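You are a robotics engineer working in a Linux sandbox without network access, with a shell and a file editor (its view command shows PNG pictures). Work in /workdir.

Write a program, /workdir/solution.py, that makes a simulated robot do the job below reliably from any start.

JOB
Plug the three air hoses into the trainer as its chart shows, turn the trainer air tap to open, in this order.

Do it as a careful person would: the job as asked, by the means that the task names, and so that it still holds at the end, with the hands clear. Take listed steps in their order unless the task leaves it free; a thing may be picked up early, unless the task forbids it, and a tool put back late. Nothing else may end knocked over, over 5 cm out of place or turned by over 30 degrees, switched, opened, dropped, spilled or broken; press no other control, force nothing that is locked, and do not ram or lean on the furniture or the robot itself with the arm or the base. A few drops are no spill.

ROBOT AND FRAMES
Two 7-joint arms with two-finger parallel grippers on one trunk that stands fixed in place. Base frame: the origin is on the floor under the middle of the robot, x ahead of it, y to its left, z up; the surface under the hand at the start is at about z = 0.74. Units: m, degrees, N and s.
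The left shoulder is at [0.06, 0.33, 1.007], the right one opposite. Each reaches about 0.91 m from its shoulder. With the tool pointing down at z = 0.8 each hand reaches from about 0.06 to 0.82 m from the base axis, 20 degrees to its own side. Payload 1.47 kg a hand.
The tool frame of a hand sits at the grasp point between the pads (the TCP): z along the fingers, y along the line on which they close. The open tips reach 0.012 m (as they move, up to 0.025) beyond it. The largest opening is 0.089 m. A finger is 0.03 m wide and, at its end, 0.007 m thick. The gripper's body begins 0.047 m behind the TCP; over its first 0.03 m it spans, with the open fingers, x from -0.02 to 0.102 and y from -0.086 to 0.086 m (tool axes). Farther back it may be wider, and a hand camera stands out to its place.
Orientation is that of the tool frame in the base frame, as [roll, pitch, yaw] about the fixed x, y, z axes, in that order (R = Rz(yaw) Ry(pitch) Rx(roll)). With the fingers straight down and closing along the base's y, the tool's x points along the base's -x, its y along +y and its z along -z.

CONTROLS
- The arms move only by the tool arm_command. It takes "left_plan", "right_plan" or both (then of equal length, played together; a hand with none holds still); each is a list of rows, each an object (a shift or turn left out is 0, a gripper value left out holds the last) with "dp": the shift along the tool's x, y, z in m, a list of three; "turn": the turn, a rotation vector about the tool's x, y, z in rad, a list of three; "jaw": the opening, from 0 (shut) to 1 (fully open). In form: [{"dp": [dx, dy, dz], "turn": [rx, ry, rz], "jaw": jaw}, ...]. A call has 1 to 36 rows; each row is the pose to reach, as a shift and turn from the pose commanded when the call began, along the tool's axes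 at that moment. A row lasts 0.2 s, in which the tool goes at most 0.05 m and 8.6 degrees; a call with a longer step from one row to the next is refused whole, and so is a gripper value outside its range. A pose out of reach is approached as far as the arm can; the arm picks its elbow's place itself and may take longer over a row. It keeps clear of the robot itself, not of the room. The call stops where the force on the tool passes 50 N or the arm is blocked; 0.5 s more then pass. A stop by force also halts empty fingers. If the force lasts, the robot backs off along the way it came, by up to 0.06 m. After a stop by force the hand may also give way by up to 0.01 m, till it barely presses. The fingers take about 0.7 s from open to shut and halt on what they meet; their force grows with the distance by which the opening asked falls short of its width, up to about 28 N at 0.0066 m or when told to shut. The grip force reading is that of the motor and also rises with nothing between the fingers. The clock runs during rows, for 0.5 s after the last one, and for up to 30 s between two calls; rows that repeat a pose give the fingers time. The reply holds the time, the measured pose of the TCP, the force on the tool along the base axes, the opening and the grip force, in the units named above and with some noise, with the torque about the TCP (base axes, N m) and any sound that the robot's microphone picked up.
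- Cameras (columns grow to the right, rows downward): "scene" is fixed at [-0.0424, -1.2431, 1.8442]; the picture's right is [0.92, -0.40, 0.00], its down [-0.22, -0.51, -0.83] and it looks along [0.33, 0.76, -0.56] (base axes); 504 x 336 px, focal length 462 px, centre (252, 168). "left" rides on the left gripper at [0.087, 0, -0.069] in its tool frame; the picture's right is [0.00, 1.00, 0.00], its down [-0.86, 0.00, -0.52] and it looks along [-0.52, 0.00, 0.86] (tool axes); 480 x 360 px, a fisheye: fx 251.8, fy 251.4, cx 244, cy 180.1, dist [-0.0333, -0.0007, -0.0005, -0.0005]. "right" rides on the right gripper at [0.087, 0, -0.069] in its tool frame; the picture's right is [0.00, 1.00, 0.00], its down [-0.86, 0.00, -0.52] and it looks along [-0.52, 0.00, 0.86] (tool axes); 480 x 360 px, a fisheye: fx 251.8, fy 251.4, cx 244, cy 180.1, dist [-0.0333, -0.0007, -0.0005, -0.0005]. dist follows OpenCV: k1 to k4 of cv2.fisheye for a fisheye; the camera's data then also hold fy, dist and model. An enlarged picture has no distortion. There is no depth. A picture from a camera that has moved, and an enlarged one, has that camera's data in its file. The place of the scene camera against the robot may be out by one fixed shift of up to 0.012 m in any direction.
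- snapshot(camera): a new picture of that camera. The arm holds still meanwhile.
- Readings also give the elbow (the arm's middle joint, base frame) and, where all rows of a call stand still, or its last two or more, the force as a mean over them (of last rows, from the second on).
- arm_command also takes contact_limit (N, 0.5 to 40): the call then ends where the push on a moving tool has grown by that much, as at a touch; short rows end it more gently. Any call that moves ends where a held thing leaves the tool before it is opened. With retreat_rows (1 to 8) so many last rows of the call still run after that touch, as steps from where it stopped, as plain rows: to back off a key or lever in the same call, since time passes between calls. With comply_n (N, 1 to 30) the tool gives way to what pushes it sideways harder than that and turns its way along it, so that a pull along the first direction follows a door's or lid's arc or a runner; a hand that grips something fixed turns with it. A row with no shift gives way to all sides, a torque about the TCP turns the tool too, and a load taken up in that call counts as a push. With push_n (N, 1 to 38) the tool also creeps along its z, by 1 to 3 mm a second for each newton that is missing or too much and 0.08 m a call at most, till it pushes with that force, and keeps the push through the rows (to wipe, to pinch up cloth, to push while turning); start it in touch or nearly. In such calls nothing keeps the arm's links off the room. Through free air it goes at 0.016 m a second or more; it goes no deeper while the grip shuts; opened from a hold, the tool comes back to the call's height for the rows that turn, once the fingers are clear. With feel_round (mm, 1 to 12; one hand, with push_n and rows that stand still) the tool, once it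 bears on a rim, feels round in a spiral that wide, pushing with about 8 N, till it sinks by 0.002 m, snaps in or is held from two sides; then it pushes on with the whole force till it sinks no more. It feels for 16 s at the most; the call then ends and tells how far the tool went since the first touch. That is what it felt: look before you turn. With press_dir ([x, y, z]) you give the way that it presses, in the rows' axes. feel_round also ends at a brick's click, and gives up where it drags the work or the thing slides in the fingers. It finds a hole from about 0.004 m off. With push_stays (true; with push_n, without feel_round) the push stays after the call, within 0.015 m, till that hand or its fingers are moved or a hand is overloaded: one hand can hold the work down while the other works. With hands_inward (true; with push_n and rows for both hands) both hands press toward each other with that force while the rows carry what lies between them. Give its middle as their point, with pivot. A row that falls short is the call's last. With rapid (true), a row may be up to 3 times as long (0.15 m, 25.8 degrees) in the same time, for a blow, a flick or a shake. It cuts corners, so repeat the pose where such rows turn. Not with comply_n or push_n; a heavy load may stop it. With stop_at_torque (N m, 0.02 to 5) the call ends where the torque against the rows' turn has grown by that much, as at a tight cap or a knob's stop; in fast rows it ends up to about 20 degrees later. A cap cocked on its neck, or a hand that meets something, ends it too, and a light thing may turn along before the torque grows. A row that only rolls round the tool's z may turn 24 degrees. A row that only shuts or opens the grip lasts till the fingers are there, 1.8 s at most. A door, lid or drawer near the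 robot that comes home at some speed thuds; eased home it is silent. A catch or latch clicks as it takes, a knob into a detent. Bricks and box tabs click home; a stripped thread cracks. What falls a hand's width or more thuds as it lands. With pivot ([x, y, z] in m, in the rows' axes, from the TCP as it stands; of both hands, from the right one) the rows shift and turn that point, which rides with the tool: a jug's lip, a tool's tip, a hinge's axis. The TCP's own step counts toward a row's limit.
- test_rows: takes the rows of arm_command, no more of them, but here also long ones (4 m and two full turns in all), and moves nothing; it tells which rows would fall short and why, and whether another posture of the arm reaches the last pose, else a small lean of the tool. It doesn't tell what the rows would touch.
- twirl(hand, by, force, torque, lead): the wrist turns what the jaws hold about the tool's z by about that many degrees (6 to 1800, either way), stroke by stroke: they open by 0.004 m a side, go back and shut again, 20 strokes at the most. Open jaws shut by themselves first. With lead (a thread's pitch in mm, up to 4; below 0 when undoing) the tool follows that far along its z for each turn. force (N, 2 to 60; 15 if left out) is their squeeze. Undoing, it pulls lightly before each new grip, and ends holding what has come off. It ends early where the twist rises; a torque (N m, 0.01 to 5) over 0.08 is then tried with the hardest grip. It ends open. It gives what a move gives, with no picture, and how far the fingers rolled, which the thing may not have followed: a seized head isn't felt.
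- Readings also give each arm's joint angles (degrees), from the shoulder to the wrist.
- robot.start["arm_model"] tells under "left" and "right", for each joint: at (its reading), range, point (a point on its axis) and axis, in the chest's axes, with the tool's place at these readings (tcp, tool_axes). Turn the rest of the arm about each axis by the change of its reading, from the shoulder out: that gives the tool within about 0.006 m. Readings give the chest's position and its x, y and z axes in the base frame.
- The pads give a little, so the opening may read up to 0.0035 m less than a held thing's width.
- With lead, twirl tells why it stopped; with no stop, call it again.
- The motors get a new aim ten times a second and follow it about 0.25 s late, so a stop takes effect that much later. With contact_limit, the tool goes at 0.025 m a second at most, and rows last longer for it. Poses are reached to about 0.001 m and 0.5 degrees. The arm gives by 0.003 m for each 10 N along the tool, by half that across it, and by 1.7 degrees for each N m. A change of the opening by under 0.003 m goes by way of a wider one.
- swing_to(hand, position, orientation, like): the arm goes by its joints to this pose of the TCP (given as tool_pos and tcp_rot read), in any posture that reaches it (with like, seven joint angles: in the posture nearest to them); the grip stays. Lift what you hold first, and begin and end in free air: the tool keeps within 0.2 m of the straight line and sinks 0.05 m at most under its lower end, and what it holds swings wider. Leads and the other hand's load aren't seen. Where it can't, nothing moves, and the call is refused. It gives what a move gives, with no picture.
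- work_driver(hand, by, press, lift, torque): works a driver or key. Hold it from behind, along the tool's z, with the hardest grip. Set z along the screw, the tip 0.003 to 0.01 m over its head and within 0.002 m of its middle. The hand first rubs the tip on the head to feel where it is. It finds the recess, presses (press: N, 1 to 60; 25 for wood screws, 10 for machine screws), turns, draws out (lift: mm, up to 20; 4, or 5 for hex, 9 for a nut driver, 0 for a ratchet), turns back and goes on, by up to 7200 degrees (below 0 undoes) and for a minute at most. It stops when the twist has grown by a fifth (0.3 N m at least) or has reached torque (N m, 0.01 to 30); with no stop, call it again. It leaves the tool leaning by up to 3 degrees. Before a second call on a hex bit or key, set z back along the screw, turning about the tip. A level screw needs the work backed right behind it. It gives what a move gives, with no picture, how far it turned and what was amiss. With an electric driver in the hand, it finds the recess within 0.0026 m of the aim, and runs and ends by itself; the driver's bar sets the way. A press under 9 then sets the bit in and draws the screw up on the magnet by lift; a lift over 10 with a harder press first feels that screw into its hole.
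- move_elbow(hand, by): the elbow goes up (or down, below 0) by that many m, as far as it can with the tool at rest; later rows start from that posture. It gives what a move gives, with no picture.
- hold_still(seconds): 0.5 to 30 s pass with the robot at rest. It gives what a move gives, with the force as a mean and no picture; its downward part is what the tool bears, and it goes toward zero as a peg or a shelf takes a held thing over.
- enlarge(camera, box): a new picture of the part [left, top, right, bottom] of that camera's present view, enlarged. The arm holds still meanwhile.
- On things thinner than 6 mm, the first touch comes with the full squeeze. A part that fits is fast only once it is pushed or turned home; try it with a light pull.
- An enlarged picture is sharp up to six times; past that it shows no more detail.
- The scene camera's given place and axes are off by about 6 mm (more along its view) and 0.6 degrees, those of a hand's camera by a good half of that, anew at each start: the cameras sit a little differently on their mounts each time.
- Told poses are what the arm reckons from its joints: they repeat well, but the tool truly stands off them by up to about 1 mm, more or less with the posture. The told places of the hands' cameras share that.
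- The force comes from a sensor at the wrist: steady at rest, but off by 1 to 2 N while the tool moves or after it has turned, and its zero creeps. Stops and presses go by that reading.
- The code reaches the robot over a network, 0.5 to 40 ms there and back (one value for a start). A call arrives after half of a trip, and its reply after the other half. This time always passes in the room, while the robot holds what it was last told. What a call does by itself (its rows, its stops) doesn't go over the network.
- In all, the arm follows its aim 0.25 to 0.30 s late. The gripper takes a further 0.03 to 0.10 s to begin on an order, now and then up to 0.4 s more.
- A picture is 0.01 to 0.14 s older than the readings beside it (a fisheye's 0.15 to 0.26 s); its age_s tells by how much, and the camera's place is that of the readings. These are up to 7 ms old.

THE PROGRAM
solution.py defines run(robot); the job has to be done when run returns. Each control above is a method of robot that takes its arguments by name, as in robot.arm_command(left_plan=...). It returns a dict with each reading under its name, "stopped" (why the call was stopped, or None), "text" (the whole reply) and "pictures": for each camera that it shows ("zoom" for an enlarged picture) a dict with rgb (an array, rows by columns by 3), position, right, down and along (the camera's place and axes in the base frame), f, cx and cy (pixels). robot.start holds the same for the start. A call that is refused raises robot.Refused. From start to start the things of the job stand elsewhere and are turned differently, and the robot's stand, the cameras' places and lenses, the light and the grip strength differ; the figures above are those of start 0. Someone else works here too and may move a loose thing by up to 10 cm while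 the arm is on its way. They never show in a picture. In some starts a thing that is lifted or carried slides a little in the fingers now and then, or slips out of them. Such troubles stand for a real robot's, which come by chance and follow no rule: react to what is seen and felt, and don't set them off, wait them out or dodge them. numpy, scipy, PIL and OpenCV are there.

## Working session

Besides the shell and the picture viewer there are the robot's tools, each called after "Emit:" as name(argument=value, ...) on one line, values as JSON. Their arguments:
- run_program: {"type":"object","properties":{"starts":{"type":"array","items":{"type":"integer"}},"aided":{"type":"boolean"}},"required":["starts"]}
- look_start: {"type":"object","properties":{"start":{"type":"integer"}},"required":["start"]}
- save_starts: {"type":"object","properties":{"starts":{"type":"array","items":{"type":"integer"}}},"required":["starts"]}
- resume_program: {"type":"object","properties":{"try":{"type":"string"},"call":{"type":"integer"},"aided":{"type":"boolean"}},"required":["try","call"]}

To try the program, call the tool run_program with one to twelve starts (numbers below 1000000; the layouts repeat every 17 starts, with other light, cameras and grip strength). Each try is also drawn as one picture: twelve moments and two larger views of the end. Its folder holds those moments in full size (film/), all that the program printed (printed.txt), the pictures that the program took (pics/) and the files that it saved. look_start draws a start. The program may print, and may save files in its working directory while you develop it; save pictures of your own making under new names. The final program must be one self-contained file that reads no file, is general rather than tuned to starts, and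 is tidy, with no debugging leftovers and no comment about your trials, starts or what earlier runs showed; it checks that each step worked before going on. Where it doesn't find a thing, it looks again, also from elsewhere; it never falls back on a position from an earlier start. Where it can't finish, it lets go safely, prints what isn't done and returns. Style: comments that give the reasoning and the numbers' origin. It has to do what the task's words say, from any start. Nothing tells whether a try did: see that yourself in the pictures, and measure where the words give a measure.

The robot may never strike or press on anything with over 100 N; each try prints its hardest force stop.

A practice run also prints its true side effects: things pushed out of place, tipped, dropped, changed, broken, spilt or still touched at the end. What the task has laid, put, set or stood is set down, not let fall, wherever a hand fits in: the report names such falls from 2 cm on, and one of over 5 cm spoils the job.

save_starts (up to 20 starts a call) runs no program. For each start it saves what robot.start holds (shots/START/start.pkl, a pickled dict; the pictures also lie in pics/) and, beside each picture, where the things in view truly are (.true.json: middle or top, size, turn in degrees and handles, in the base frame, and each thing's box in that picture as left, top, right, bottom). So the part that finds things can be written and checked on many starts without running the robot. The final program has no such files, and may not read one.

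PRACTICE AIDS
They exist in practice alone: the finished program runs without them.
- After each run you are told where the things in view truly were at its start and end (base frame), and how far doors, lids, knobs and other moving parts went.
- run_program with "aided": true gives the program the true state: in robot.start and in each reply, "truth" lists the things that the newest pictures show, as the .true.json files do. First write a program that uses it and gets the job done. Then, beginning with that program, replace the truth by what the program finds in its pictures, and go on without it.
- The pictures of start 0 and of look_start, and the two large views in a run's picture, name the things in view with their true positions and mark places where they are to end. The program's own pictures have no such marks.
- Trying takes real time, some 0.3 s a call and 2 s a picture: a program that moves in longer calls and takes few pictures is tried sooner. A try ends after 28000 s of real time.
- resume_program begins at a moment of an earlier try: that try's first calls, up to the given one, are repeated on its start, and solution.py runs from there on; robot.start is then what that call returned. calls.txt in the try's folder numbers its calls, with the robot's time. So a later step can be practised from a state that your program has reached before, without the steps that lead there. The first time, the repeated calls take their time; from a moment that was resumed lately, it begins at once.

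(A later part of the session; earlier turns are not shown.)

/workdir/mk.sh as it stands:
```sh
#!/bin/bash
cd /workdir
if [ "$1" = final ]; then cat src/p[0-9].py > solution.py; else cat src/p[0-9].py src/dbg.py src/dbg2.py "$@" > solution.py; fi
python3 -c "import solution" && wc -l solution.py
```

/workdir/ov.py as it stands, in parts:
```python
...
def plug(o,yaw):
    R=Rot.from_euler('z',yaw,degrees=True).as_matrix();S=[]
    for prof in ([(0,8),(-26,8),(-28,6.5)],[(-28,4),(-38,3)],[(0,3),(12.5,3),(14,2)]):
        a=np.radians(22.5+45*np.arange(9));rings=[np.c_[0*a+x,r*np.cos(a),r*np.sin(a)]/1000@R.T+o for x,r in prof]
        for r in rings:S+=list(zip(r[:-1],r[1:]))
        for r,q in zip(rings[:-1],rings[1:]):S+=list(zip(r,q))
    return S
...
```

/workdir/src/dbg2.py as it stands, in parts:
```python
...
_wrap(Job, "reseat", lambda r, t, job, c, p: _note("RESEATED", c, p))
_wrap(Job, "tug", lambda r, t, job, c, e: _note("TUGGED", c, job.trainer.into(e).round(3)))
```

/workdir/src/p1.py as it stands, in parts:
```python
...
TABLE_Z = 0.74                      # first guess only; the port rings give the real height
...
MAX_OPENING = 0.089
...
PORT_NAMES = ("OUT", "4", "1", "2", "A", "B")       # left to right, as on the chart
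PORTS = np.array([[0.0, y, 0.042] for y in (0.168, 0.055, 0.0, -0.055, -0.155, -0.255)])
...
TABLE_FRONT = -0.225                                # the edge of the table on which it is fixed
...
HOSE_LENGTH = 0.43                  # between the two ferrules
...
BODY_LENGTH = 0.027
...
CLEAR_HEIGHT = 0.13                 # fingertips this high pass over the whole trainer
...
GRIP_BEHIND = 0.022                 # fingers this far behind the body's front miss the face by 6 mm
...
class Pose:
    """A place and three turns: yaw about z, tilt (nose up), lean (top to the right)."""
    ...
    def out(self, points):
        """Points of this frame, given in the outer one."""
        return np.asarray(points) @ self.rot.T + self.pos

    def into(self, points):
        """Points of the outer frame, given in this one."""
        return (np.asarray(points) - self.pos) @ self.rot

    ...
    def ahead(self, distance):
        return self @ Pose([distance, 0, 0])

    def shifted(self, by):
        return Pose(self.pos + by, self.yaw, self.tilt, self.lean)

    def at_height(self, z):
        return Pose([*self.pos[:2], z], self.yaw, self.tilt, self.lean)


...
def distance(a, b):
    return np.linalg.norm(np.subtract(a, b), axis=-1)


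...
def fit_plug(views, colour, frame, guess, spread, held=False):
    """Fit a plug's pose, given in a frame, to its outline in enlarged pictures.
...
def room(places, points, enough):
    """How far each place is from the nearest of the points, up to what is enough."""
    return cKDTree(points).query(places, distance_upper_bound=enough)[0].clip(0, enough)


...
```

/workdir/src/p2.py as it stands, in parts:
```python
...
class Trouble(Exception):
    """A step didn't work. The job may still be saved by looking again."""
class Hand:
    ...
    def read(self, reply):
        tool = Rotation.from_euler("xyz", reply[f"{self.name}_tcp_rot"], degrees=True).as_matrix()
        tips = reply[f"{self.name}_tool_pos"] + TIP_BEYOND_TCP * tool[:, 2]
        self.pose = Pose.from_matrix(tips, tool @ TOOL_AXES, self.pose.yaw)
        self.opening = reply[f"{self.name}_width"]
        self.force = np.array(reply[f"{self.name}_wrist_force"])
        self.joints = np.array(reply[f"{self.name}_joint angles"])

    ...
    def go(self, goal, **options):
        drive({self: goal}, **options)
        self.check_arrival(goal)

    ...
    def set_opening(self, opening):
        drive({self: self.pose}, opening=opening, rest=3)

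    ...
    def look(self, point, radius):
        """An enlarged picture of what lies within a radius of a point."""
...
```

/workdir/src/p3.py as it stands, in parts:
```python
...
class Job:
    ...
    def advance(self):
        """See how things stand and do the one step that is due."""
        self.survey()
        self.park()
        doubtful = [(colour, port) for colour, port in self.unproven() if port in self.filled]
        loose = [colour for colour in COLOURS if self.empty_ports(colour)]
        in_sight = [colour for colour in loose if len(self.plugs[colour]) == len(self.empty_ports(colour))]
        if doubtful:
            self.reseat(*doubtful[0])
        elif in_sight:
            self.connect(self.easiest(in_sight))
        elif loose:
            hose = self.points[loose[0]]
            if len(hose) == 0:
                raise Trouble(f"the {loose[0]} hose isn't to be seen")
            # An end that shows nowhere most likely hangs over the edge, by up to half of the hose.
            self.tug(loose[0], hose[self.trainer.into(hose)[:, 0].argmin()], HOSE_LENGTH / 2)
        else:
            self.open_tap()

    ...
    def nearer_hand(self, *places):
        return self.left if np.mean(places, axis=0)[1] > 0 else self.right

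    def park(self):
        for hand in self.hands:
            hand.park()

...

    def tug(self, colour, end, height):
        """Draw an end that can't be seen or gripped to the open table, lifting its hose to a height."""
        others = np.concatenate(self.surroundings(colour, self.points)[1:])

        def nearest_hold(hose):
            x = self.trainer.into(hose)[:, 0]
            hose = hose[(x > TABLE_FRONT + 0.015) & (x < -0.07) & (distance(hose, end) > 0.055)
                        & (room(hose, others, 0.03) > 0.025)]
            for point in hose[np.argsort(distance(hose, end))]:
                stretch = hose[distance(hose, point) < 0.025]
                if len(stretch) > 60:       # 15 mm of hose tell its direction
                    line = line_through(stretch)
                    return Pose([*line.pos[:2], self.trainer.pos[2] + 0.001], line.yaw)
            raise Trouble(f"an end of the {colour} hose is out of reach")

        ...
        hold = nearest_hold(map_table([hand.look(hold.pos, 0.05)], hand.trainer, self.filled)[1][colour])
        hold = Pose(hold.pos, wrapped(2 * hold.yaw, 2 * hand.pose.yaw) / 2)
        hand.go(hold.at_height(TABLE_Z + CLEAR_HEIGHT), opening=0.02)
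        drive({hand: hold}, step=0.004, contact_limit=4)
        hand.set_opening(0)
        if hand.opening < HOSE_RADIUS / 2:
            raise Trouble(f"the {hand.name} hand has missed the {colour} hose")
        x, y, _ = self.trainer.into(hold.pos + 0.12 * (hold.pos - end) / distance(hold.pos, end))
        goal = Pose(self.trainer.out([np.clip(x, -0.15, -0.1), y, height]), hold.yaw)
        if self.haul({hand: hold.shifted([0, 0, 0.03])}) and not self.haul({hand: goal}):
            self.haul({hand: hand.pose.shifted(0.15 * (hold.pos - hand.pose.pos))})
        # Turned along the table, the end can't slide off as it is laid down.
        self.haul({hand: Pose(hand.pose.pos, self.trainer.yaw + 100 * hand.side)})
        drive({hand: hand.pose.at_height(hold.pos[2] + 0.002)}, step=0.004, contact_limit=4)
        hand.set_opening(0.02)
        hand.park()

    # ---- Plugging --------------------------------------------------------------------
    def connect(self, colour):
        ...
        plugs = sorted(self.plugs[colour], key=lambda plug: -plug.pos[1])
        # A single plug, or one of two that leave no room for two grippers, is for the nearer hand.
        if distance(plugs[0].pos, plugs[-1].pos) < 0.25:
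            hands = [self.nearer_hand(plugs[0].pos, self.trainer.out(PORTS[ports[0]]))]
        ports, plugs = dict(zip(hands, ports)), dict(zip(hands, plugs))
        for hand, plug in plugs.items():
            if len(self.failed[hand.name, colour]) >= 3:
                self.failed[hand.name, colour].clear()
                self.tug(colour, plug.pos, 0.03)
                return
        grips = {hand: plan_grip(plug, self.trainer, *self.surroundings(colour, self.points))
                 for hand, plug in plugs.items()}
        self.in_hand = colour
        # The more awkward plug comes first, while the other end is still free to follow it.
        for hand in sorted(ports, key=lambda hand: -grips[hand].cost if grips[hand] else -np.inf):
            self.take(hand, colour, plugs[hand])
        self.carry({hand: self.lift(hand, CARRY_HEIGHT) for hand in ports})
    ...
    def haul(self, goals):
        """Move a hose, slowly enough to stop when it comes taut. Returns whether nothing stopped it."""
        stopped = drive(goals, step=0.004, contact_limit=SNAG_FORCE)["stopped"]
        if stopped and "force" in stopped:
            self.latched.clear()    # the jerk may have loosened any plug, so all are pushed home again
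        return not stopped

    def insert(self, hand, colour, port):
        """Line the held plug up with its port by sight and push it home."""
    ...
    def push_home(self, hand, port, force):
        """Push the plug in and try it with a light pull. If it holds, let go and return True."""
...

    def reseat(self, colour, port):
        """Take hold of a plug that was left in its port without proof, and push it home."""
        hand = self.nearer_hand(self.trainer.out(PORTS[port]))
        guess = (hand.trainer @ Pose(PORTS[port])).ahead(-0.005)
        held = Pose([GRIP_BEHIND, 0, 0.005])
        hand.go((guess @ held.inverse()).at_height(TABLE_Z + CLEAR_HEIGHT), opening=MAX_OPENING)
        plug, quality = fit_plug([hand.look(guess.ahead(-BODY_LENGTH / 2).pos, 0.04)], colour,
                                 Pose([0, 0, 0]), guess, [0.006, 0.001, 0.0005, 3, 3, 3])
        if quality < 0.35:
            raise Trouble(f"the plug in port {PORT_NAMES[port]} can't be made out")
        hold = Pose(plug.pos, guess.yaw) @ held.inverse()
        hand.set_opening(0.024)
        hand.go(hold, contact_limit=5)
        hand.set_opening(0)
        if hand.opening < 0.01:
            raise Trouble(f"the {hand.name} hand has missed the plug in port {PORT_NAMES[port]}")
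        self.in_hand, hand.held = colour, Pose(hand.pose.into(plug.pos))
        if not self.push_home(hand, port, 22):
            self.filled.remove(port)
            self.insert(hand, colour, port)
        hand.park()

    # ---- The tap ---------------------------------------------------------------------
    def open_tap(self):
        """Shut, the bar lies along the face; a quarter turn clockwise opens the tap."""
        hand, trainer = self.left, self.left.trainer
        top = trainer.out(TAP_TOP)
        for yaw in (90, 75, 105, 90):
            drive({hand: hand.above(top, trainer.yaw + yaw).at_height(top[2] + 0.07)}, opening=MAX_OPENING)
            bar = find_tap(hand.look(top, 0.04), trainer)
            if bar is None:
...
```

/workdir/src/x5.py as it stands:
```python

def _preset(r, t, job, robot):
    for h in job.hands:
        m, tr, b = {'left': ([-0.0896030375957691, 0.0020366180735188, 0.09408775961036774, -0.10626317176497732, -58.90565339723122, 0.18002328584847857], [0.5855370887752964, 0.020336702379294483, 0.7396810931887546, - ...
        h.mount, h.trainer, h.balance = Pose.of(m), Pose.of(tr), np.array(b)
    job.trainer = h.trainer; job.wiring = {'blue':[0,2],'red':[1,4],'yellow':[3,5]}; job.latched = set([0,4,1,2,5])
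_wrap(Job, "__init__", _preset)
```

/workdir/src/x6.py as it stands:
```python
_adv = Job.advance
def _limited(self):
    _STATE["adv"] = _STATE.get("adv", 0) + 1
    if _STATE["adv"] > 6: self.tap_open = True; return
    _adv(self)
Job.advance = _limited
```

```bash
cd /workdir && sed -i 's/job, c, e: _note("TUGGED"/job, c, e, *a: _note("TUGGED"/' src/dbg2.py && cut -c1-330 runs/021_start114/moves.txt | tail -16
```

```text
21 685.1 arm_c right 8 {} [0.4447, -0.2555, 0.8936] [-179.6, -15.0, 122.7] F [0.2, -0.3, 0.3] T [0.04, 0.05, -0.02] w 0.0887 0.0 q [10.6, -3.7, -6.2, 133.3, 14.8, 58.8, -126.9] ["right joints allow a turn about the tool's z of: [300.0, -50.0]", 'stops so far: 2, the hardest at 57 N']
24 689.5 arm_c right 10 {} [0.4114, -0.2029, 0.8949] [179.6, 0.5, 169.2] F [0.2, 0.0, 0.3] T [0.01, 0.04, -0.01] w 0.0205 0.0 q [18.7, -13.2, 1.2, 143.6, 0.5, 48.9, -149.7] ["right joints allow a turn about the tool's z of: [360.0, -30.0]", 'stops so far: 2, the hardest at 57 N']
25 694.2 arm_c right 21 {'contact_limit': 4} [0.4113, -0.2019, 0.8169] [-179.9, -0.2, 169.1] F [-0.1, -0.1, 0.1] T [0.01, -0.01, 0.01] w 0.0205 0.2 q [18.7, -2.3, 1.3, 147.7, 0.2, 34.8, -149.3] ["right joints allow a turn about the tool's z of: [320.0, -20.0]", 'stops so far: 2, the hardest at 57 N']
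26 697.6 arm_c right 14 {'contact_limit': 4} [0.4109, -0.2024, 0.7665] [-179.9, -0.2, 169.1] F [0.1, 0.0, -0.1] T [0.01, 0.01, 0.0] w 0.0205 0.0 q [18.5, 6.4, 1.4, 148.9, -0.3, 24.9, -149.0] ["right joints allow a turn about the tool's z of: [330.0, -30.0]", 'stops so far: 2, the hardest at 57 N']
27 699.1 arm_c right 4 {} [0.4108, -0.2024, 0.7665] [-179.9, 0.3, 169.1] F [0.1, 0.0, -0.2] T [0.01, 0.05, 0.0] w 0.0028 28.0 q [18.7, 6.2, 1.3, 149.3, -1.0, 24.3, -148.2] ["right joints allow a turn about the tool's z of: [330.0, -30.0]", 'stops so far: 2, the hardest at 57 N']
28 701.5 arm_c right 9 {'contact_limit': 6} [0.412, -0.2028, 0.7965] [180.0, -0.1, 169.6] F [-0.3, 0.3, -0.4] T [-0.03, 0.0, 0.0] w 0.0028 27.8 q [18.3, 1.0, 1.6, 148.4, 0.0, 30.7, -149.8] ["right joints allow a turn about the tool's z of: [320.0, -20.0]", 'stops so far: 2, the hardest at 57 N']
29 706.2 arm_c right 21 {'contact_limit': 6} [0.4416, -0.197, 0.8692] [180.0, -0.2, 169.6] F [1.9, -0.8, -2.2] T [0.01, 0.05, -0.01] w 0.0028 27.9 q [17.9, -4.1, 1.3, 139.0, 0.2, 45.3, -150.6] ["right joints allow a turn about the tool's z of: [320.0, -20.0]", 'stops so far: 2, the hardest at 57 N']
30 708.1 arm_c right 21 {'contact_limit': 6} [0.4492, -0.1981, 0.8833] [-179.9, -0.4, 169.3] F [2.4, -1.2, -4.1] T [0.0, 0.01, -0.01] w 0.0028 28.2 q [17.6, -4.3, 1.1, 136.4, 0.3, 48.3, -150.8] ["right joints allow a turn about the tool's z of: [320.0, -20.0]", 'stops so far: 2, the hardest at 57 N', "stopped in row 7 (right han
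31 709.8 arm_c right 6 {'contact_limit': 6} [0.4419, -0.1963, 0.8676] [-179.9, -0.4, 169.5] F [0.4, -0.4, -0.3] T [0.03, 0.01, 0.01] w 0.0028 28.2 q [17.9, -3.7, 1.4, 138.8, 0.3, 45.3, -150.4] ["right joints allow a turn about the tool's z of: [320.0, -20.0]", 'stops so far: 2, the hardest at 57 N']
32 712.6 arm_c right 13 {'contact_limit': 6} [0.4435, -0.1982, 0.8655] [179.6, -0.3, 100.0] F [2.6, -0.4, -2.3] T [0.04, 0.0, 0.02] w 0.0028 28.4 q [14.8, -3.8, 4.0, 139.5, 0.7, 43.8, -81.7] ["right joints allow a turn about the tool's z of: [250.0, -90.0]", 'stops so far: 2, the hardest at 57 N', "stopped in row 11 (right hand)
33 717.3 arm_c right 21 {'contact_limit': 4} [0.4427, -0.1979, 0.7881] [179.6, -0.2, 100.2] F [-0.4, 0.1, 0.4] T [0.0, -0.02, 0.01] w 0.0028 27.6 q [14.8, 7.0, 4.1, 142.8, -0.6, 29.8, -80.8] ["right joints allow a turn about the tool's z of: [260.0, -100.0]", 'stops so far: 2, the hardest at 57 N']
34 719.1 arm_c right 6 {'contact_limit': 4} [0.4439, -0.1988, 0.7687] [179.6, -0.2, 99.7] F [0.0, 0.2, 0.2] T [-0.02, 0.03, 0.0] w 0.0028 28.0 q [14.7, 10.4, 3.9, 142.9, -1.2, 26.4, -80.1] ["right joints allow a turn about the tool's z of: [300.0, -100.0]", 'stops so far: 2, the hardest at 57 N']
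35 720.6 arm_c right 4 {} [0.4442, -0.1979, 0.7688] [179.6, -0.2, 99.7] F [0.1, 0.0, -0.1] T [0.01, 0.02, 0.0] w 0.0195 0.1 q [14.8, 10.4, 3.9, 142.8, -1.2, 26.4, -80.0] ["right joints allow a turn about the tool's z of: [300.0, -100.0]", 'stops so far: 2, the hardest at 57 N']
36 726.4 arm_c right 5 {'contact_limit': 6} [0.4438, -0.1984, 0.8951] [179.6, -0.3, 99.7] F [0.0, 0.0, 0.0] T [0.01, 0.0, -0.01] w 0.0195 0.1 q [14.4, -7.0, 4.4, 137.3, 1.0, 49.2, -81.6] ["right joints allow a turn about the tool's z of: [260.0, -90.0]", 'stops so far: 2, the hardest at 57 N']
37 728.8 arm_c right 9 {} [0.3504, -0.3809, 1.0445] [179.9, 0.0, 155.2] F [0.1, 0.3, -0.2] T [-0.05, -0.02, 0.02] w 0.0195 0.1 q [13.9, -38.7, -17.4, 136.1, -10.8, 81.4, -153.4] ["right joints allow a turn about the tool's z of: [360.0, -100.0]", 'stops so far: 2, the hardest at 57 N']
40 732.5 arm_c right 4 {} [0.3505, -0.3807, 1.0446] [179.9, 0.0, 155.1] F [0.2, 0.0, 0.0] T [-0.01, 0.01, 0.03] w 0.0276 0.0 q [13.9, -38.6, -17.4, 136.1, -10.8, 81.4, -153.3] ["right joints allow a turn about the tool's z of: [360.0, -100.0]", 'stops so far: 2, the hardest at 57 N']
```

View /workdir/runs/021_start114/film.png

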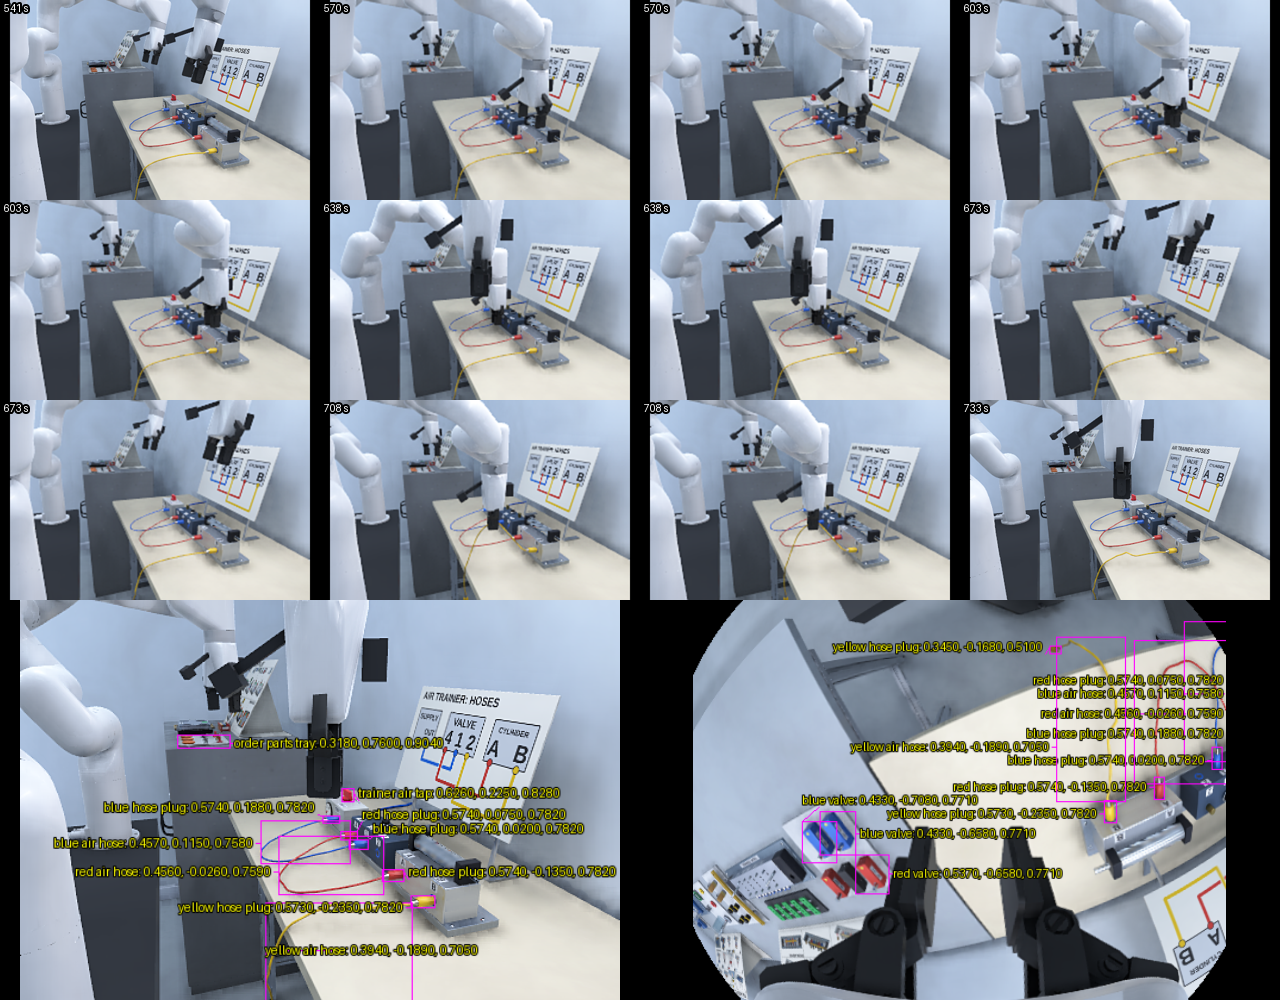

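```bash
cd /workdir && python3 - <<'E'
p='src/p3.py'
s=open(p).read()
s=s.replace("""            self.tug(loose[0], hose[self.trainer.into(hose)[:, 0].argmin()], HOSE_LENGTH / 2)
""","""            edge = hose[self.trainer.into(hose)[:, 0].argmin()]
            self.tug(loose[0], edge - [0.05, 0, 0], HOSE_LENGTH / 2)
""")
s=s.replace('''            hose = hose[(x > TABLE_FRONT + 0.015) & (x < -0.07) & (distance(hose, end) > 0.055)
                        & (room(hose, others, 0.03) > 0.025)]
            for point in hose[np.argsort(distance(hose, end))]:
''','''            free = hose[(x > TABLE_FRONT + 0.005) & (x < -0.07) & (distance(hose, end) > 0.055)
                        & (room(hose, others, 0.03) > 0.025)]
            for point in free[np.argsort(distance(free, end))]:
''')
s=s.replace('''        goal = Pose(self.trainer.out([np.clip(x, -0.15, -0.1), y, height]), hold.yaw)
        if self.haul({hand: hold.shifted([0, 0, 0.03])}) and not self.haul({hand: goal}):
            self.haul({hand: hand.pose.shifted(0.15 * (hold.pos - hand.pose.pos))})
        # Turned along the table, the end can't slide off as it is laid down.
        self.haul({hand: Pose(hand.pose.pos, self.trainer.yaw + 100 * hand.side)})
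''','''        # Turned along the table, the end can't slide off its edge as it is laid down.
        goal = self.trainer @ Pose([np.clip(x, -0.15, -0.1), y, 0.03], 90 * hand.side)
        for stage in (hold.at_height(goal.pos[2]), goal, goal.shifted([0, 0, lift])):
            if not self.haul({hand: stage}):
                break
''')
s=s.replace("self.tug(colour, plug.pos, 0.03)","self.tug(colour, plug.pos)")
s=s.replace('''    def tug(self, colour, end, height):
        """Draw an end that can't be seen or gripped to the open table, lifting its hose to a height."""
''','''    def tug(self, colour, end, lift=0.0):
        """Draw an end that can't be seen or gripped to the open table by its hose."""
''')
open(p,'w').write(s)
E
./mk.sh src/x5.py src/x6.py
```

```text
1302 solution.py
```

Emit:
resume_program(try="020_start114", call=445)

```text
start 114: the program ran to its end; ended at 1056 s after 212 calls; force stops 0; side effects: none; picture: runs/022_start114/film.png
truly, at the start (base frame, m): blue air hose middle [0.565, 0.174, 0.743]; blue hose plug middle [0.57, 0.413, 0.747], turned -1.0 degrees; blue hose plug middle [0.559, -0.065, 0.747], turned -1.0 degrees; red air hose middle [0.515, 0.055, 0.743]; red hose plug middle [0.539, 0.293, 0.747], turned -6.0 degrees; red hose plug middle [0.488, -0.182, 0.747], turned -6.0 degrees; yellow air hose middle [0.46, -0.077, 0.743]; yellow hose plug middle [0.434, 0.161, 0.747], turned 6.0 degrees; yellow hose plug middle [0.483, -0.315, 0.747], turned 6.0 degrees; trainer air tap middle [0.626, 0.225, 0.828], turned to -0.0 degrees (shut 0.0, open 90.0)
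truly, at the end (base frame, m): blue air hose middle [0.457, 0.115, 0.758]; blue hose plug middle [0.574, 0.188, 0.782], turned -89.0 degrees; blue hose plug middle [0.574, 0.02, 0.782], turned 90.0 degrees; red air hose middle [0.456, -0.027, 0.76]; red hose plug middle [0.574, 0.075, 0.782], turned -90.0 degrees; red hose plug middle [0.574, -0.135, 0.783], turned 91.0 degrees; yellow air hose middle [0.415, -0.181, 0.73]; yellow hose plug middle [0.354, -0.162, 0.569], turned -1.0 degrees; yellow hose plug middle [0.574, -0.235, 0.782], turned 89.0 degrees; trainer air tap middle [0.626, 0.225, 0.828], turned to -0.0 degrees (shut 0.0, open 90.0); blue valve middle [0.433, -0.658, 0.771], turned -90.0 degrees; order parts tray middle [0.318, 0.76, 0.904], turned -90.0 degrees; red valve middle [0.537, -0.658, 0.771], turned -90.0 degrees; blue valve middle [0.433, -0.708, 0.771], turned -90.0 degrees
truly, parts that move: trainer air tap turns from 0 (shut) to 90 (open) degrees: -0 at the start, -0 to -0 on the way, -0 at the end; gauge needle turns from 0 (shut) to 243 (open) degrees: -0 at the start, -0 to -0 on the way, -0 at the end
```

```bash
cd /workdir && cut -c1-200 runs/022_start114/notes.txt | head -40
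```

```text
18 678.0 survey [1, 4, 5, 0, 2] {'red': [], 'yellow': [], 'blue': []} 5.0
33 721.4   drive {'contact_limit': 6} [('right', [0.8, -0.1, -50.3, 0.1, -0.1, 0.2], [2.0, -0.6, -5.0])] stopped in row 5 (right hand): the force on the tool changed by as muc None []
39 743.1 TUGGED yellow [-0.291 -0.23   0.007]
60 760.8 survey [1, 4, 5, 0, 2] {'red': [], 'yellow': [], 'blue': []} 3.1
65 770.5   fit 1 red {} [584.5, 75.3, 782.5, -0.2, 0.5, 4.7] 0.94 
69 795.9   drive {'push_n': 22} [('left', [-0.0, -0.4, 1.5, -0.2, -4.6, -1.9], [-12.0, -1.4, -0.4])] None None ['the left tool went since the first touch: [0.0017, 0.0007, 0.0016]']
70 797.5   drive {'contact_limit': 5} [('left', [12.1, -0.0, 0.8, -0.0, 0.4, -0.1], [-0.8, -0.2, 0.0])] stopped in row 5 (left hand): the force on the tool changed by as much None []
73 806.6 RESEATED red 1
93 822.8 survey [1, 4, 5, 0, 2] {'red': [], 'yellow': [], 'blue': []} 3.1
98 832.3   fit 1 red {} [584.6, -135.0, 782.7, 0.1, -0.2, -0.1] 0.96 
102 857.6   drive {'push_n': 22} [('right', [0.2, 0.1, 1.2, -0.3, -4.8, -2.9], [-8.1, -0.6, -1.1])] None None ['the right tool went since the first touch: [0.0022, 0.0013, 0.0009]']
103 859.1   drive {'contact_limit': 5} [('right', [11.9, -0.1, 1.0, 0.1, 0.2, 0.1], [-1.7, 0.2, -0.9])] stopped in row 5 (right hand): the force on the tool changed by as muc None []
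106 868.1 RESEATED red 4
126 884.2 survey [1, 4, 5, 0, 2] {'red': [], 'yellow': [], 'blue': []} 2.9
131 893.1   fit 1 yellow {} [584.1, -234.5, 782.5, -0.4, 0.6, -0.1] 0.93 
135 918.4   drive {'push_n': 22} [('right', [0.5, 1.3, 1.5, -1.9, -3.7, 0.2], [-4.4, -6.0, -1.4])] None None ['the right tool went since the first touch: [0.0022, 0.0011, 0.0012]']
136 919.8   drive {'contact_limit': 5} [('right', [11.9, 0.3, 0.6, 0.0, 0.2, -0.0], [-0.3, -0.3, 0.0])] stopped in row 5 (right hand): the force on the tool changed by as muc None []
139 928.3 RESEATED yellow 5
159 944.3 survey [1, 4, 5, 0, 2] {'red': [], 'yellow': [], 'blue': []} 2.9
164 953.5   fit 1 blue {} [584.7, 188.4, 781.9, -0.0, -1.5, -0.0] 0.91 
168 979.1   drive {'push_n': 22} [('left', [0.1, -1.2, 0.2, 0.9, -1.6, -2.7], [-8.9, 11.4, -5.8])] None None ['the left tool went since the first touch: [0.0007, 0.0003, -0.0001]']
169 980.5   drive {'contact_limit': 5} [('left', [12.0, -0.2, 0.2, -0.0, 0.2, 0.0], [-1.2, -0.2, 0.1])] stopped in row 4 (left hand): the force on the tool changed by as much None []
172 989.3 RESEATED blue 0
192 1005.5 survey [1, 4, 5, 0, 2] {'red': [], 'yellow': [], 'blue': []} 3.2
197 1015.3   fit 1 blue {} [584.2, 20.4, 782.6, 0.0, -1.1, -2.7] 0.93 
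201 1040.7   drive {'push_n': 22} [('left', [0.2, -0.4, 0.1, 0.2, -0.8, -0.8], [-6.2, 2.4, -4.1])] None None ['the left tool went since the first touch: [0.0004, 0.0, 0.0]']
202 1042.2   drive {'contact_limit': 5} [('left', [12.0, -0.0, 0.1, 0.1, 0.0, -0.0], [-1.7, 0.9, -0.1])] stopped in row 5 (left hand): the force on the tool changed by as much None []
205 1051.5 RESEATED blue 2
```

View /workdir/runs/022_start114/film.png

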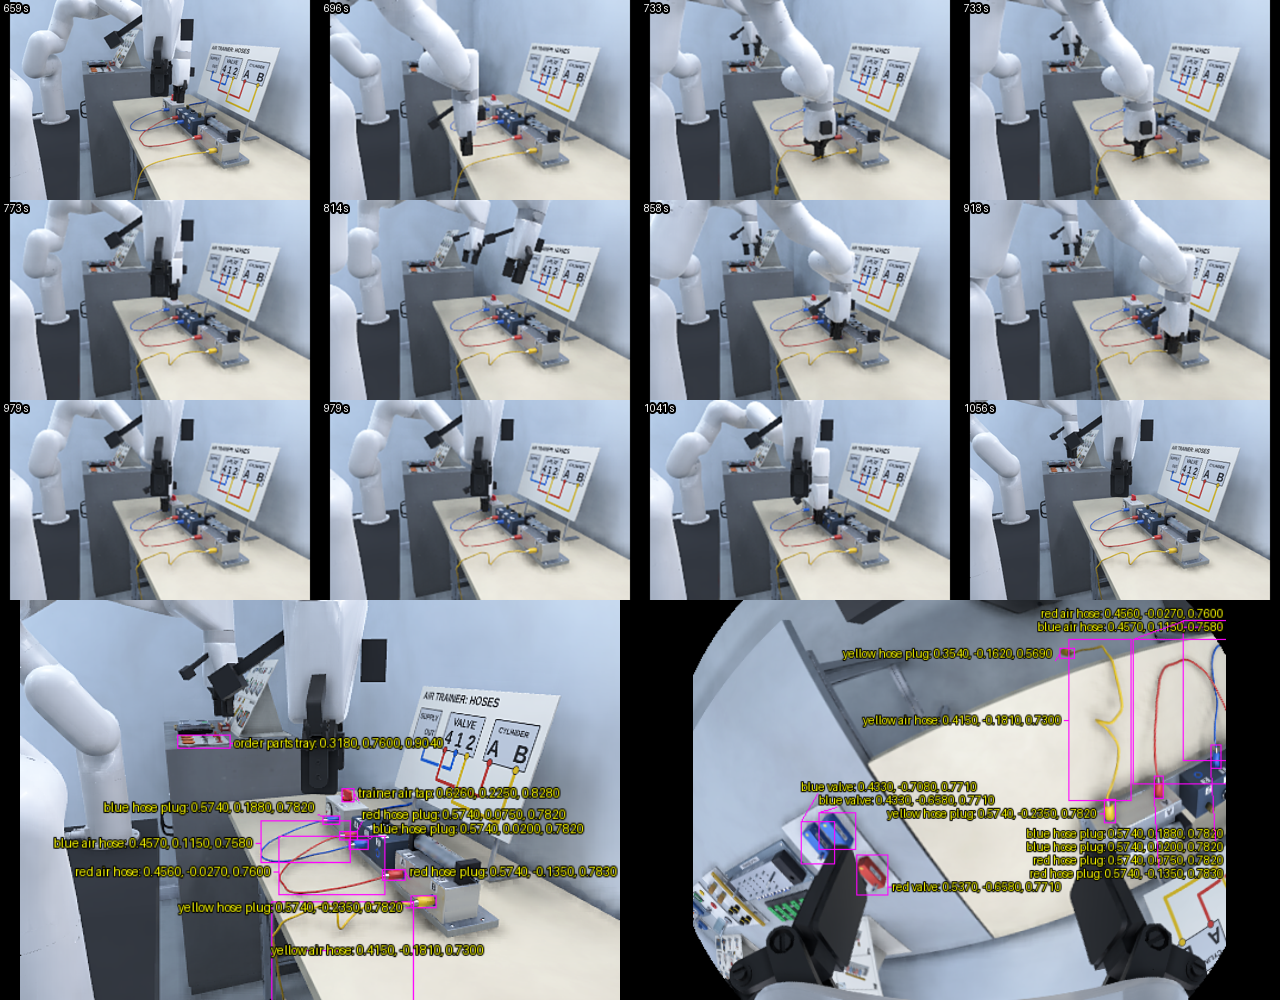

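```bash
cd /workdir && tail -2 runs/022_start114/calls.txt; grep -n " 743.1 s" runs/022_start114/calls.txt; sed -i 's/> 6:/> 14:/' src/x6.py; ./mk.sh src/x5.py src/x6.py
```

```text
656 1054.8 s hold_still
657 1055.9 s hold_still
487:487 743.1 s arm_command
1302 solution.py
```

Emit:
resume_program(try="022_start114", call=487)

```text
start 114: the program ran to its end; ended at 1440 s after 378 calls; force stops 0; side effects: none; picture: runs/023_start114/film.png
truly, at the start (base frame, m): blue air hose middle [0.565, 0.174, 0.743]; blue hose plug middle [0.57, 0.413, 0.747], turned -1.0 degrees; blue hose plug middle [0.559, -0.065, 0.747], turned -1.0 degrees; red air hose middle [0.515, 0.055, 0.743]; red hose plug middle [0.539, 0.293, 0.747], turned -6.0 degrees; red hose plug middle [0.488, -0.182, 0.747], turned -6.0 degrees; yellow air hose middle [0.46, -0.077, 0.743]; yellow hose plug middle [0.434, 0.161, 0.747], turned 6.0 degrees; yellow hose plug middle [0.483, -0.315, 0.747], turned 6.0 degrees; trainer air tap middle [0.626, 0.225, 0.828], turned to -0.0 degrees (shut 0.0, open 90.0)
truly, at the end (base frame, m): blue air hose middle [0.457, 0.116, 0.758]; blue hose plug middle [0.574, 0.188, 0.782], turned -90.0 degrees; blue hose plug middle [0.574, 0.02, 0.782], turned 90.0 degrees; red air hose middle [0.456, -0.029, 0.759]; red hose plug middle [0.574, 0.075, 0.782], turned -90.0 degrees; red hose plug middle [0.574, -0.135, 0.782], turned 90.0 degrees; yellow air hose middle [0.5, -0.09, 0.774]; yellow hose plug middle [0.574, -0.035, 0.783], turned 86.0 degrees; yellow hose plug middle [0.574, -0.235, 0.782], turned 89.0 degrees; trainer air tap middle [0.626, 0.225, 0.828], turned to 89.5 degrees (shut 0.0, open 90.0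); blue valve middle [0.433, -0.658, 0.771], turned -90.0 degrees; order parts tray middle [0.318, 0.76, 0.904], turned -90.0 degrees; red valve middle [0.537, -0.658, 0.771], turned -90.0 degrees; blue valve middle [0.433, -0.708, 0.771], turned -90.0 degrees
truly, parts that move: trainer air tap turns from 0 (shut) to 90 (open) degrees: -0 at the start, -0 to 89.5 on the way, 89.5 at the end; gauge needle turns from 0 (shut) to 243 (open) degrees: -0 at the start, -0 to -0 on the way, -0 at the end
Looking again: the right hand has missed a yellow plug.
Looking again: the yellow hose has snagged.
Looking again: a yellow plug can't be made out or reached.
Looking again: a yellow plug can't be made out or reached.
```

```bash
cd /workdir && cut -c1-170 runs/023_start114/notes.txt | head -70
```

```text
18 758.2 survey [1, 4, 5, 0, 2] {'red': [], 'yellow': [], 'blue': []} 2.7
41 827.6 TUGGED yellow [-0.289 -0.182  0.007]
53 837.9 survey [1, 4, 5, 0, 2] {'yellow': [[-130.0, -189.0, -48.0]], 'red': [], 'blue': []} 1.5
55 843.6 NEXT yellow 0.0
58 847.1   fit 1 yellow {} [454.6, -167.2, 748.8, -45.0, -2.3, 0.5] 0.87 
58 847.1   grip at [-131. -187.    9.] (0.0, (0, 0), 0.0238, 'tip', 4.2)
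63 854.0   fit 2 yellow {} [454.5, -167.3, 744.1, -44.3, 7.8, -2.9] 0.51 
63 854.0   grip at [-131. -187.    4.] (0.0, (0, 0), 0.0238, 'tip', 2.4)
66 859.6   SPOT [-144.3, -175.4, 7.4, -44.3, -0.0, 0.0]
74 874.8   fit 1 yellow {} [455.6, -158.2, 747.9, -37.2, -1.9, -0.5] 0.76 
74 874.8   grip at [-130. -178.    8.] (0.5, (-0.006, 0), 0.0238, 'tip', 3.2)
79 881.4   fit 2 yellow {} [455.8, -158.0, 747.5, -35.3, -3.4, -0.5] 0.86 
79 881.4   grip at [-130. -178.    7.] (0.5, (-0.006, 0), 0.0238, 'tip', 3.1)
82 886.5 PRINT Looking again: the right hand has missed a yellow plug.
96 905.2 survey [1, 4, 5, 0, 2] {'yellow': [[-113.0, -194.0, -38.0]], 'red': [], 'blue': []} 1.6
98 910.8 NEXT yellow 0.0
101 914.6   fit 1 yellow {} [472.7, -175.7, 748.6, -39.3, -2.4, -0.2] 0.81 
101 914.6   grip at [-113. -196.    8.] (1.0, (-0.006, -5), 0.0238, 'tip', 4.1)
106 921.4   fit 2 yellow {} [471.6, -175.5, 747.0, -40.5, -11.3, -0.9] 0.66 
106 921.4   grip at [-114. -196.    7.] (0.0, (0, 0), 0.0238, 'tip', 4.5)
111 928.0   fit 1 yellow {'held': True} [24.1, -0.1, 3.5, -1.6, -12.1, -0.9] 0.49 
114 936.0   drive {'contact_limit': 6} [('right', [-32.2, -79.7, -0.9, -26.1, 0.2, -0.0], [1.4, -3.6, 0.6])] stopped in row 13 (right hand): the force on the tool changed
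114 936.0 PRINT Looking again: the yellow hose has snagged.
116 938.2   SPOT [-90.5, -145.1, 7.4, -27.3, -0.0, 0.0]
119 943.2   drive {'contact_limit': 4} [('right', [3.8, -0.9, 8.1, -0.1, 0.6, -0.2], [1.5, -3.3, 0.4])] stopped in row 13 (right hand): the force on the tool changed by a
131 964.6 survey [1, 4, 5, 0, 2] {'yellow': [[-114.0, -140.0, 130.0]], 'red': [], 'blue': []} 1.4
136 974.5   fit 1 red {} [584.7, 75.4, 782.3, -0.2, 0.5, 4.6] 0.94 
140 999.9   drive {'push_n': 22} [('left', [-0.2, -0.1, 1.6, -0.3, -5.7, -0.7], [-10.3, -3.3, -4.1])] None None ['the left tool went since the first touch: [0.0022, 0.000
141 1001.3   drive {'contact_limit': 5} [('left', [12.0, -0.0, 1.1, -0.0, 0.3, 0.0], [-0.6, -0.4, -0.3])] stopped in row 5 (left hand): the force on the tool changed by a
144 1010.4 RESEATED red 1
155 1019.2 survey [1, 4, 5, 0, 2] {'yellow': [[-115.0, -139.0, 130.0]], 'red': [], 'blue': []} 1.5
160 1028.9   fit 1 red {} [584.5, -134.8, 782.5, 0.2, 0.3, -0.1] 0.93 
164 1054.5   drive {'push_n': 22} [('right', [0.3, -0.1, 2.0, -0.6, -6.2, -1.0], [-0.9, 0.2, 0.1])] stopped in row 12 (right hand): it sank and bears again, or is held fr
165 1055.9   drive {'contact_limit': 5} [('right', [12.0, 0.0, 1.1, -0.0, 0.3, 0.0], [0.0, 0.1, -0.1])] stopped in row 4 (right hand): the force on the tool changed by as
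168 1065.0 RESEATED red 4
179 1073.8 survey [1, 4, 5, 0, 2] {'yellow': [[-108.0, -147.0, 116.0]], 'red': [], 'blue': []} 1.5
184 1082.9   fit 1 yellow {} [583.7, -234.4, 782.2, -1.5, 0.5, 0.4] 0.93 
188 1104.0   drive {'push_n': 22} [('right', [1.0, 0.7, 1.5, -0.7, -4.4, -0.6], [-1.6, 0.1, 0.0])] stopped in row 12 (right hand): it sank and bears again, or is held fr 
189 1105.4   drive {'contact_limit': 5} [('right', [12.0, 0.2, 0.9, 0.0, -0.0, -0.1], [-0.3, 0.3, 0.2])] stopped in row 4 (right hand): the force on the tool changed by a
192 1113.9 RESEATED yellow 5
203 1122.7 survey [1, 4, 5, 0, 2] {'yellow': [[-114.0, -140.0, 130.0]], 'red': [], 'blue': []} 1.5
208 1132.2   fit 1 blue {} [584.8, 188.5, 782.4, -0.1, -0.3, -0.3] 0.76 
212 1148.3   drive {'push_n': 22} [('left', [0.1, -0.2, 1.0, -0.5, -3.4, -0.1], [-1.4, 0.2, 0.2])] stopped in row 12 (left hand): it sank and bears again, or is held fro 
213 1149.6   drive {'contact_limit': 5} [('left', [12.0, 0.2, 0.5, -0.0, 0.2, 0.0], [-0.1, -0.1, 0.1])] stopped in row 4 (left hand): the force on the tool changed by as 
216 1158.5 RESEATED blue 0
227 1167.3 survey [1, 4, 5, 0, 2] {'yellow': [[-114.0, -139.0, 130.0]], 'red': [], 'blue': []} 1.4
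232 1177.4   fit 1 blue {} [584.3, 20.9, 782.7, -0.0, -1.2, -2.4] 0.91 
236 1202.8   drive {'push_n': 22} [('left', [0.1, 0.2, 0.6, -0.0, -0.9, 4.0], [-9.7, 1.8, 0.2])] None None ['the left tool went since the first touch: [0.0003, -0.0016, 0
237 1204.9   drive {'contact_limit': 5} [('left', [12.1, 0.1, -0.0, 0.0, 0.5, -0.2], [-0.4, -0.6, -0.2])] stopped in row 8 (left hand): the force on the tool changed by a
240 1214.4 RESEATED blue 2
251 1223.2 survey [1, 4, 5, 0, 2] {'yellow': [[-114.0, -139.0, 130.0]], 'red': [], 'blue': []} 1.4
253 1228.8 NEXT yellow 0.1
257 1237.5   fit 1 yellow {} [467.5, -119.8, 747.6, -234.4, -0.1, -0.2] 0.31 
257 1237.5   grip at [-118. -140.    7.] (5.2, (-0.023, 0), 0.012, 'tip', 2.5)
257 1237.5 PRINT Looking again: a yellow plug can't be made out or reached.
271 1259.2 survey [1, 4, 5, 0, 2] {'yellow': [[-114.0, -140.0, 130.0]], 'red': [], 'blue': []} 1.4
273 1264.8 NEXT yellow 0.0
277 1273.5   fit 1 yellow {} [467.2, -119.4, 747.5, -233.3, 0.1, -0.4] 0.25 
277 1273.5   grip at [-119. -140.    7.] (5.2, (-0.023, 0), 0.012, 'tip', 2.4)
277 1273.5 PRINT Looking again: a yellow plug can't be made out or reached.
290 1290.8 survey [1, 4, 5, 0, 2] {'yellow': [[-114.0, -140.0, 130.0]], 'red': [], 'blue': []} 1.6
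292 1296.4 NEXT yellow 0.0
304 1326.1   drive {'contact_limit': 4} [('right', [0.4, 0.6, 2.0, 0.0, -0.0, -0.0], [0.0, -1.0, 1.8])] stopped in row 8 (right hand): the force on the tool changed by as
307 1337.2 TUGGED yellow [-0.114 -0.14   0.007]
319 1347.6 survey [1, 4, 5, 0, 2] {'yellow': [[-89.0, -105.0, -28.0]], 'red': [], 'blue': []} 2.1
321 1353.6 NEXT yellow 0.0
324 1357.7   fit 1 yellow {} [496.7, -85.2, 748.5, -31.2, -0.3, -0.7] 0.88 
324 1357.7   grip at [ -89. -105.    8.] (0.0, (0, 0), 0.0238, 'tip', 3.4)
329 1364.7   fit 2 yellow {} [496.8, -84.9, 747.1, -33.0, 0.6, -2.5] 0.63 
329 1364.7   grip at [ -89. -105.    7.] (0.0, (0, 0), 0.0238, 'tip', 2.4)
```

View /workdir/runs/023_start114/film.png

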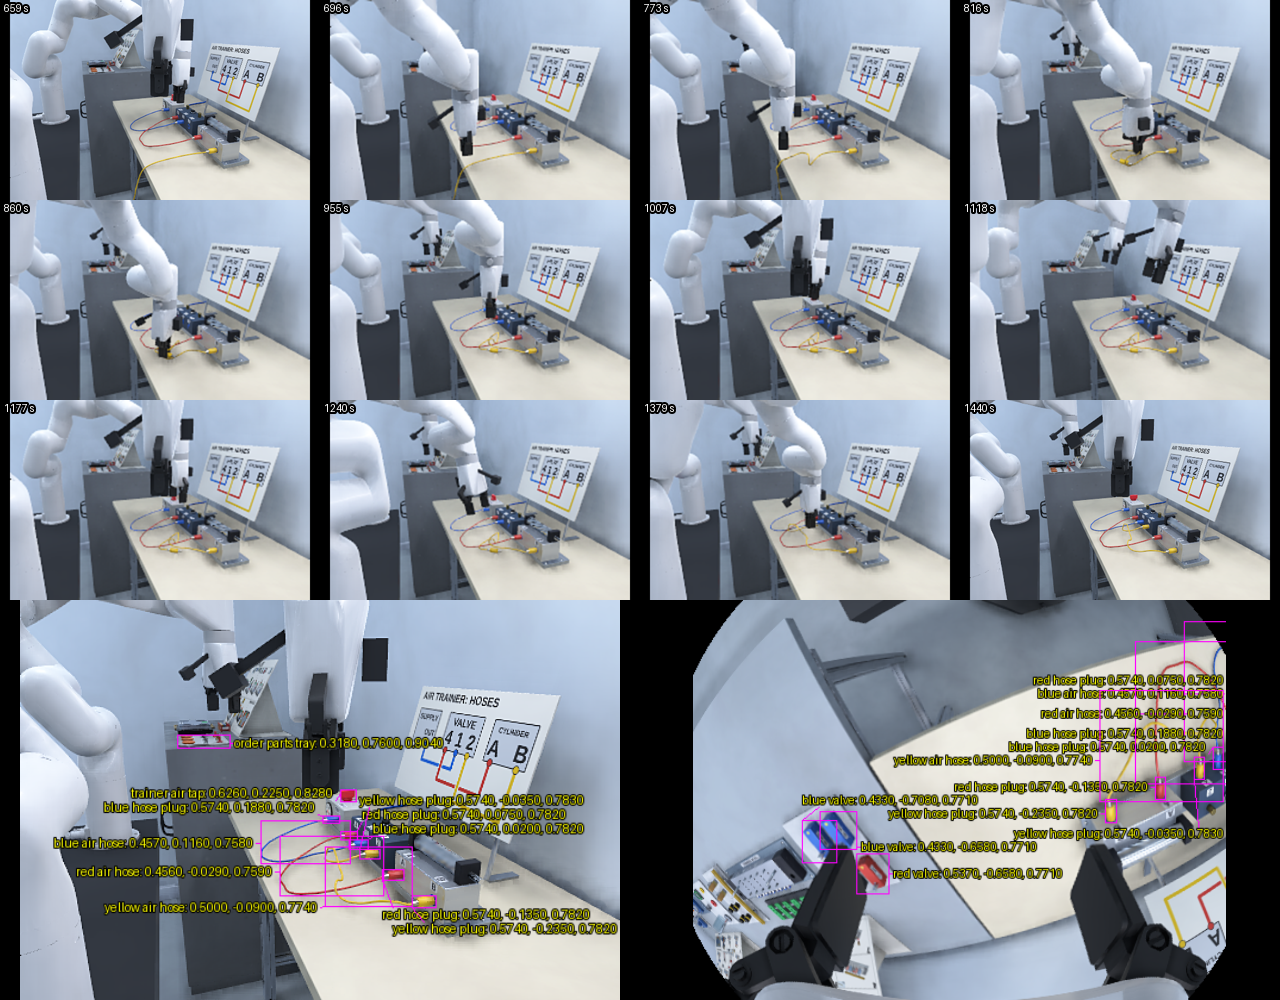

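```bash
cd /workdir && python3 - <<'E'
p='src/p3.py'
s=open(p).read()
a=s.index("    def reseat(self"); b=s.index("    # ---- The tap")
s=s[:a]+'''    def reseat(self, colour, port):
        """Look closely at a plug that may be loose in its port, and push it home if it stands out."""
        hand = self.nearer_hand(self.trainer.out(PORTS[port]))
        socket = hand.trainer @ Pose(PORTS[port])
        fingers = Pose([-GRIP_BEHIND, 0, -0.005])
        guess = socket.ahead(-0.005)
        hand.go((guess @ fingers).at_height(TABLE_Z + CLEAR_HEIGHT), opening=MAX_OPENING)
        plug, quality = fit_plug([hand.look(guess.ahead(-BODY_LENGTH / 2).pos, 0.04)], colour,
                                 Pose([0, 0, 0]), guess, [0.006, 0.001, 0.0005, 3, 3, 3])
        if quality < 0.35:
            raise Trouble(f"the plug in port {PORT_NAMES[port]} can't be made out")
        if socket.into(plug.pos)[0] > -0.0016:      # a plug that is home shows a gap of 1 mm
            self.latched.add(port)
            return
        hand.set_opening(0.024)
        hand.go(Pose(plug.pos, socket.yaw) @ fingers, contact_limit=5)
        hand.set_opening(0)
        if hand.opening < 0.01:
            raise Trouble(f"the {hand.name} hand has missed the plug in port {PORT_NAMES[port]}")
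        self.in_hand, hand.held = colour, Pose(hand.pose.into(plug.pos))
        if not self.push_home(hand, port, 22):
            self.filled.remove(port)
            self.insert(hand, colour, port)

'''+s[b:]
s=s.replace("so all are pushed home again","so all are checked again")
s=s.replace('''        hand.set_opening(0.02)
        hand.park()
''','''        hand.set_opening(0.024)
''')
open(p,'w').write(s)
E
./mk.sh
```

```text
1290 solution.py
```

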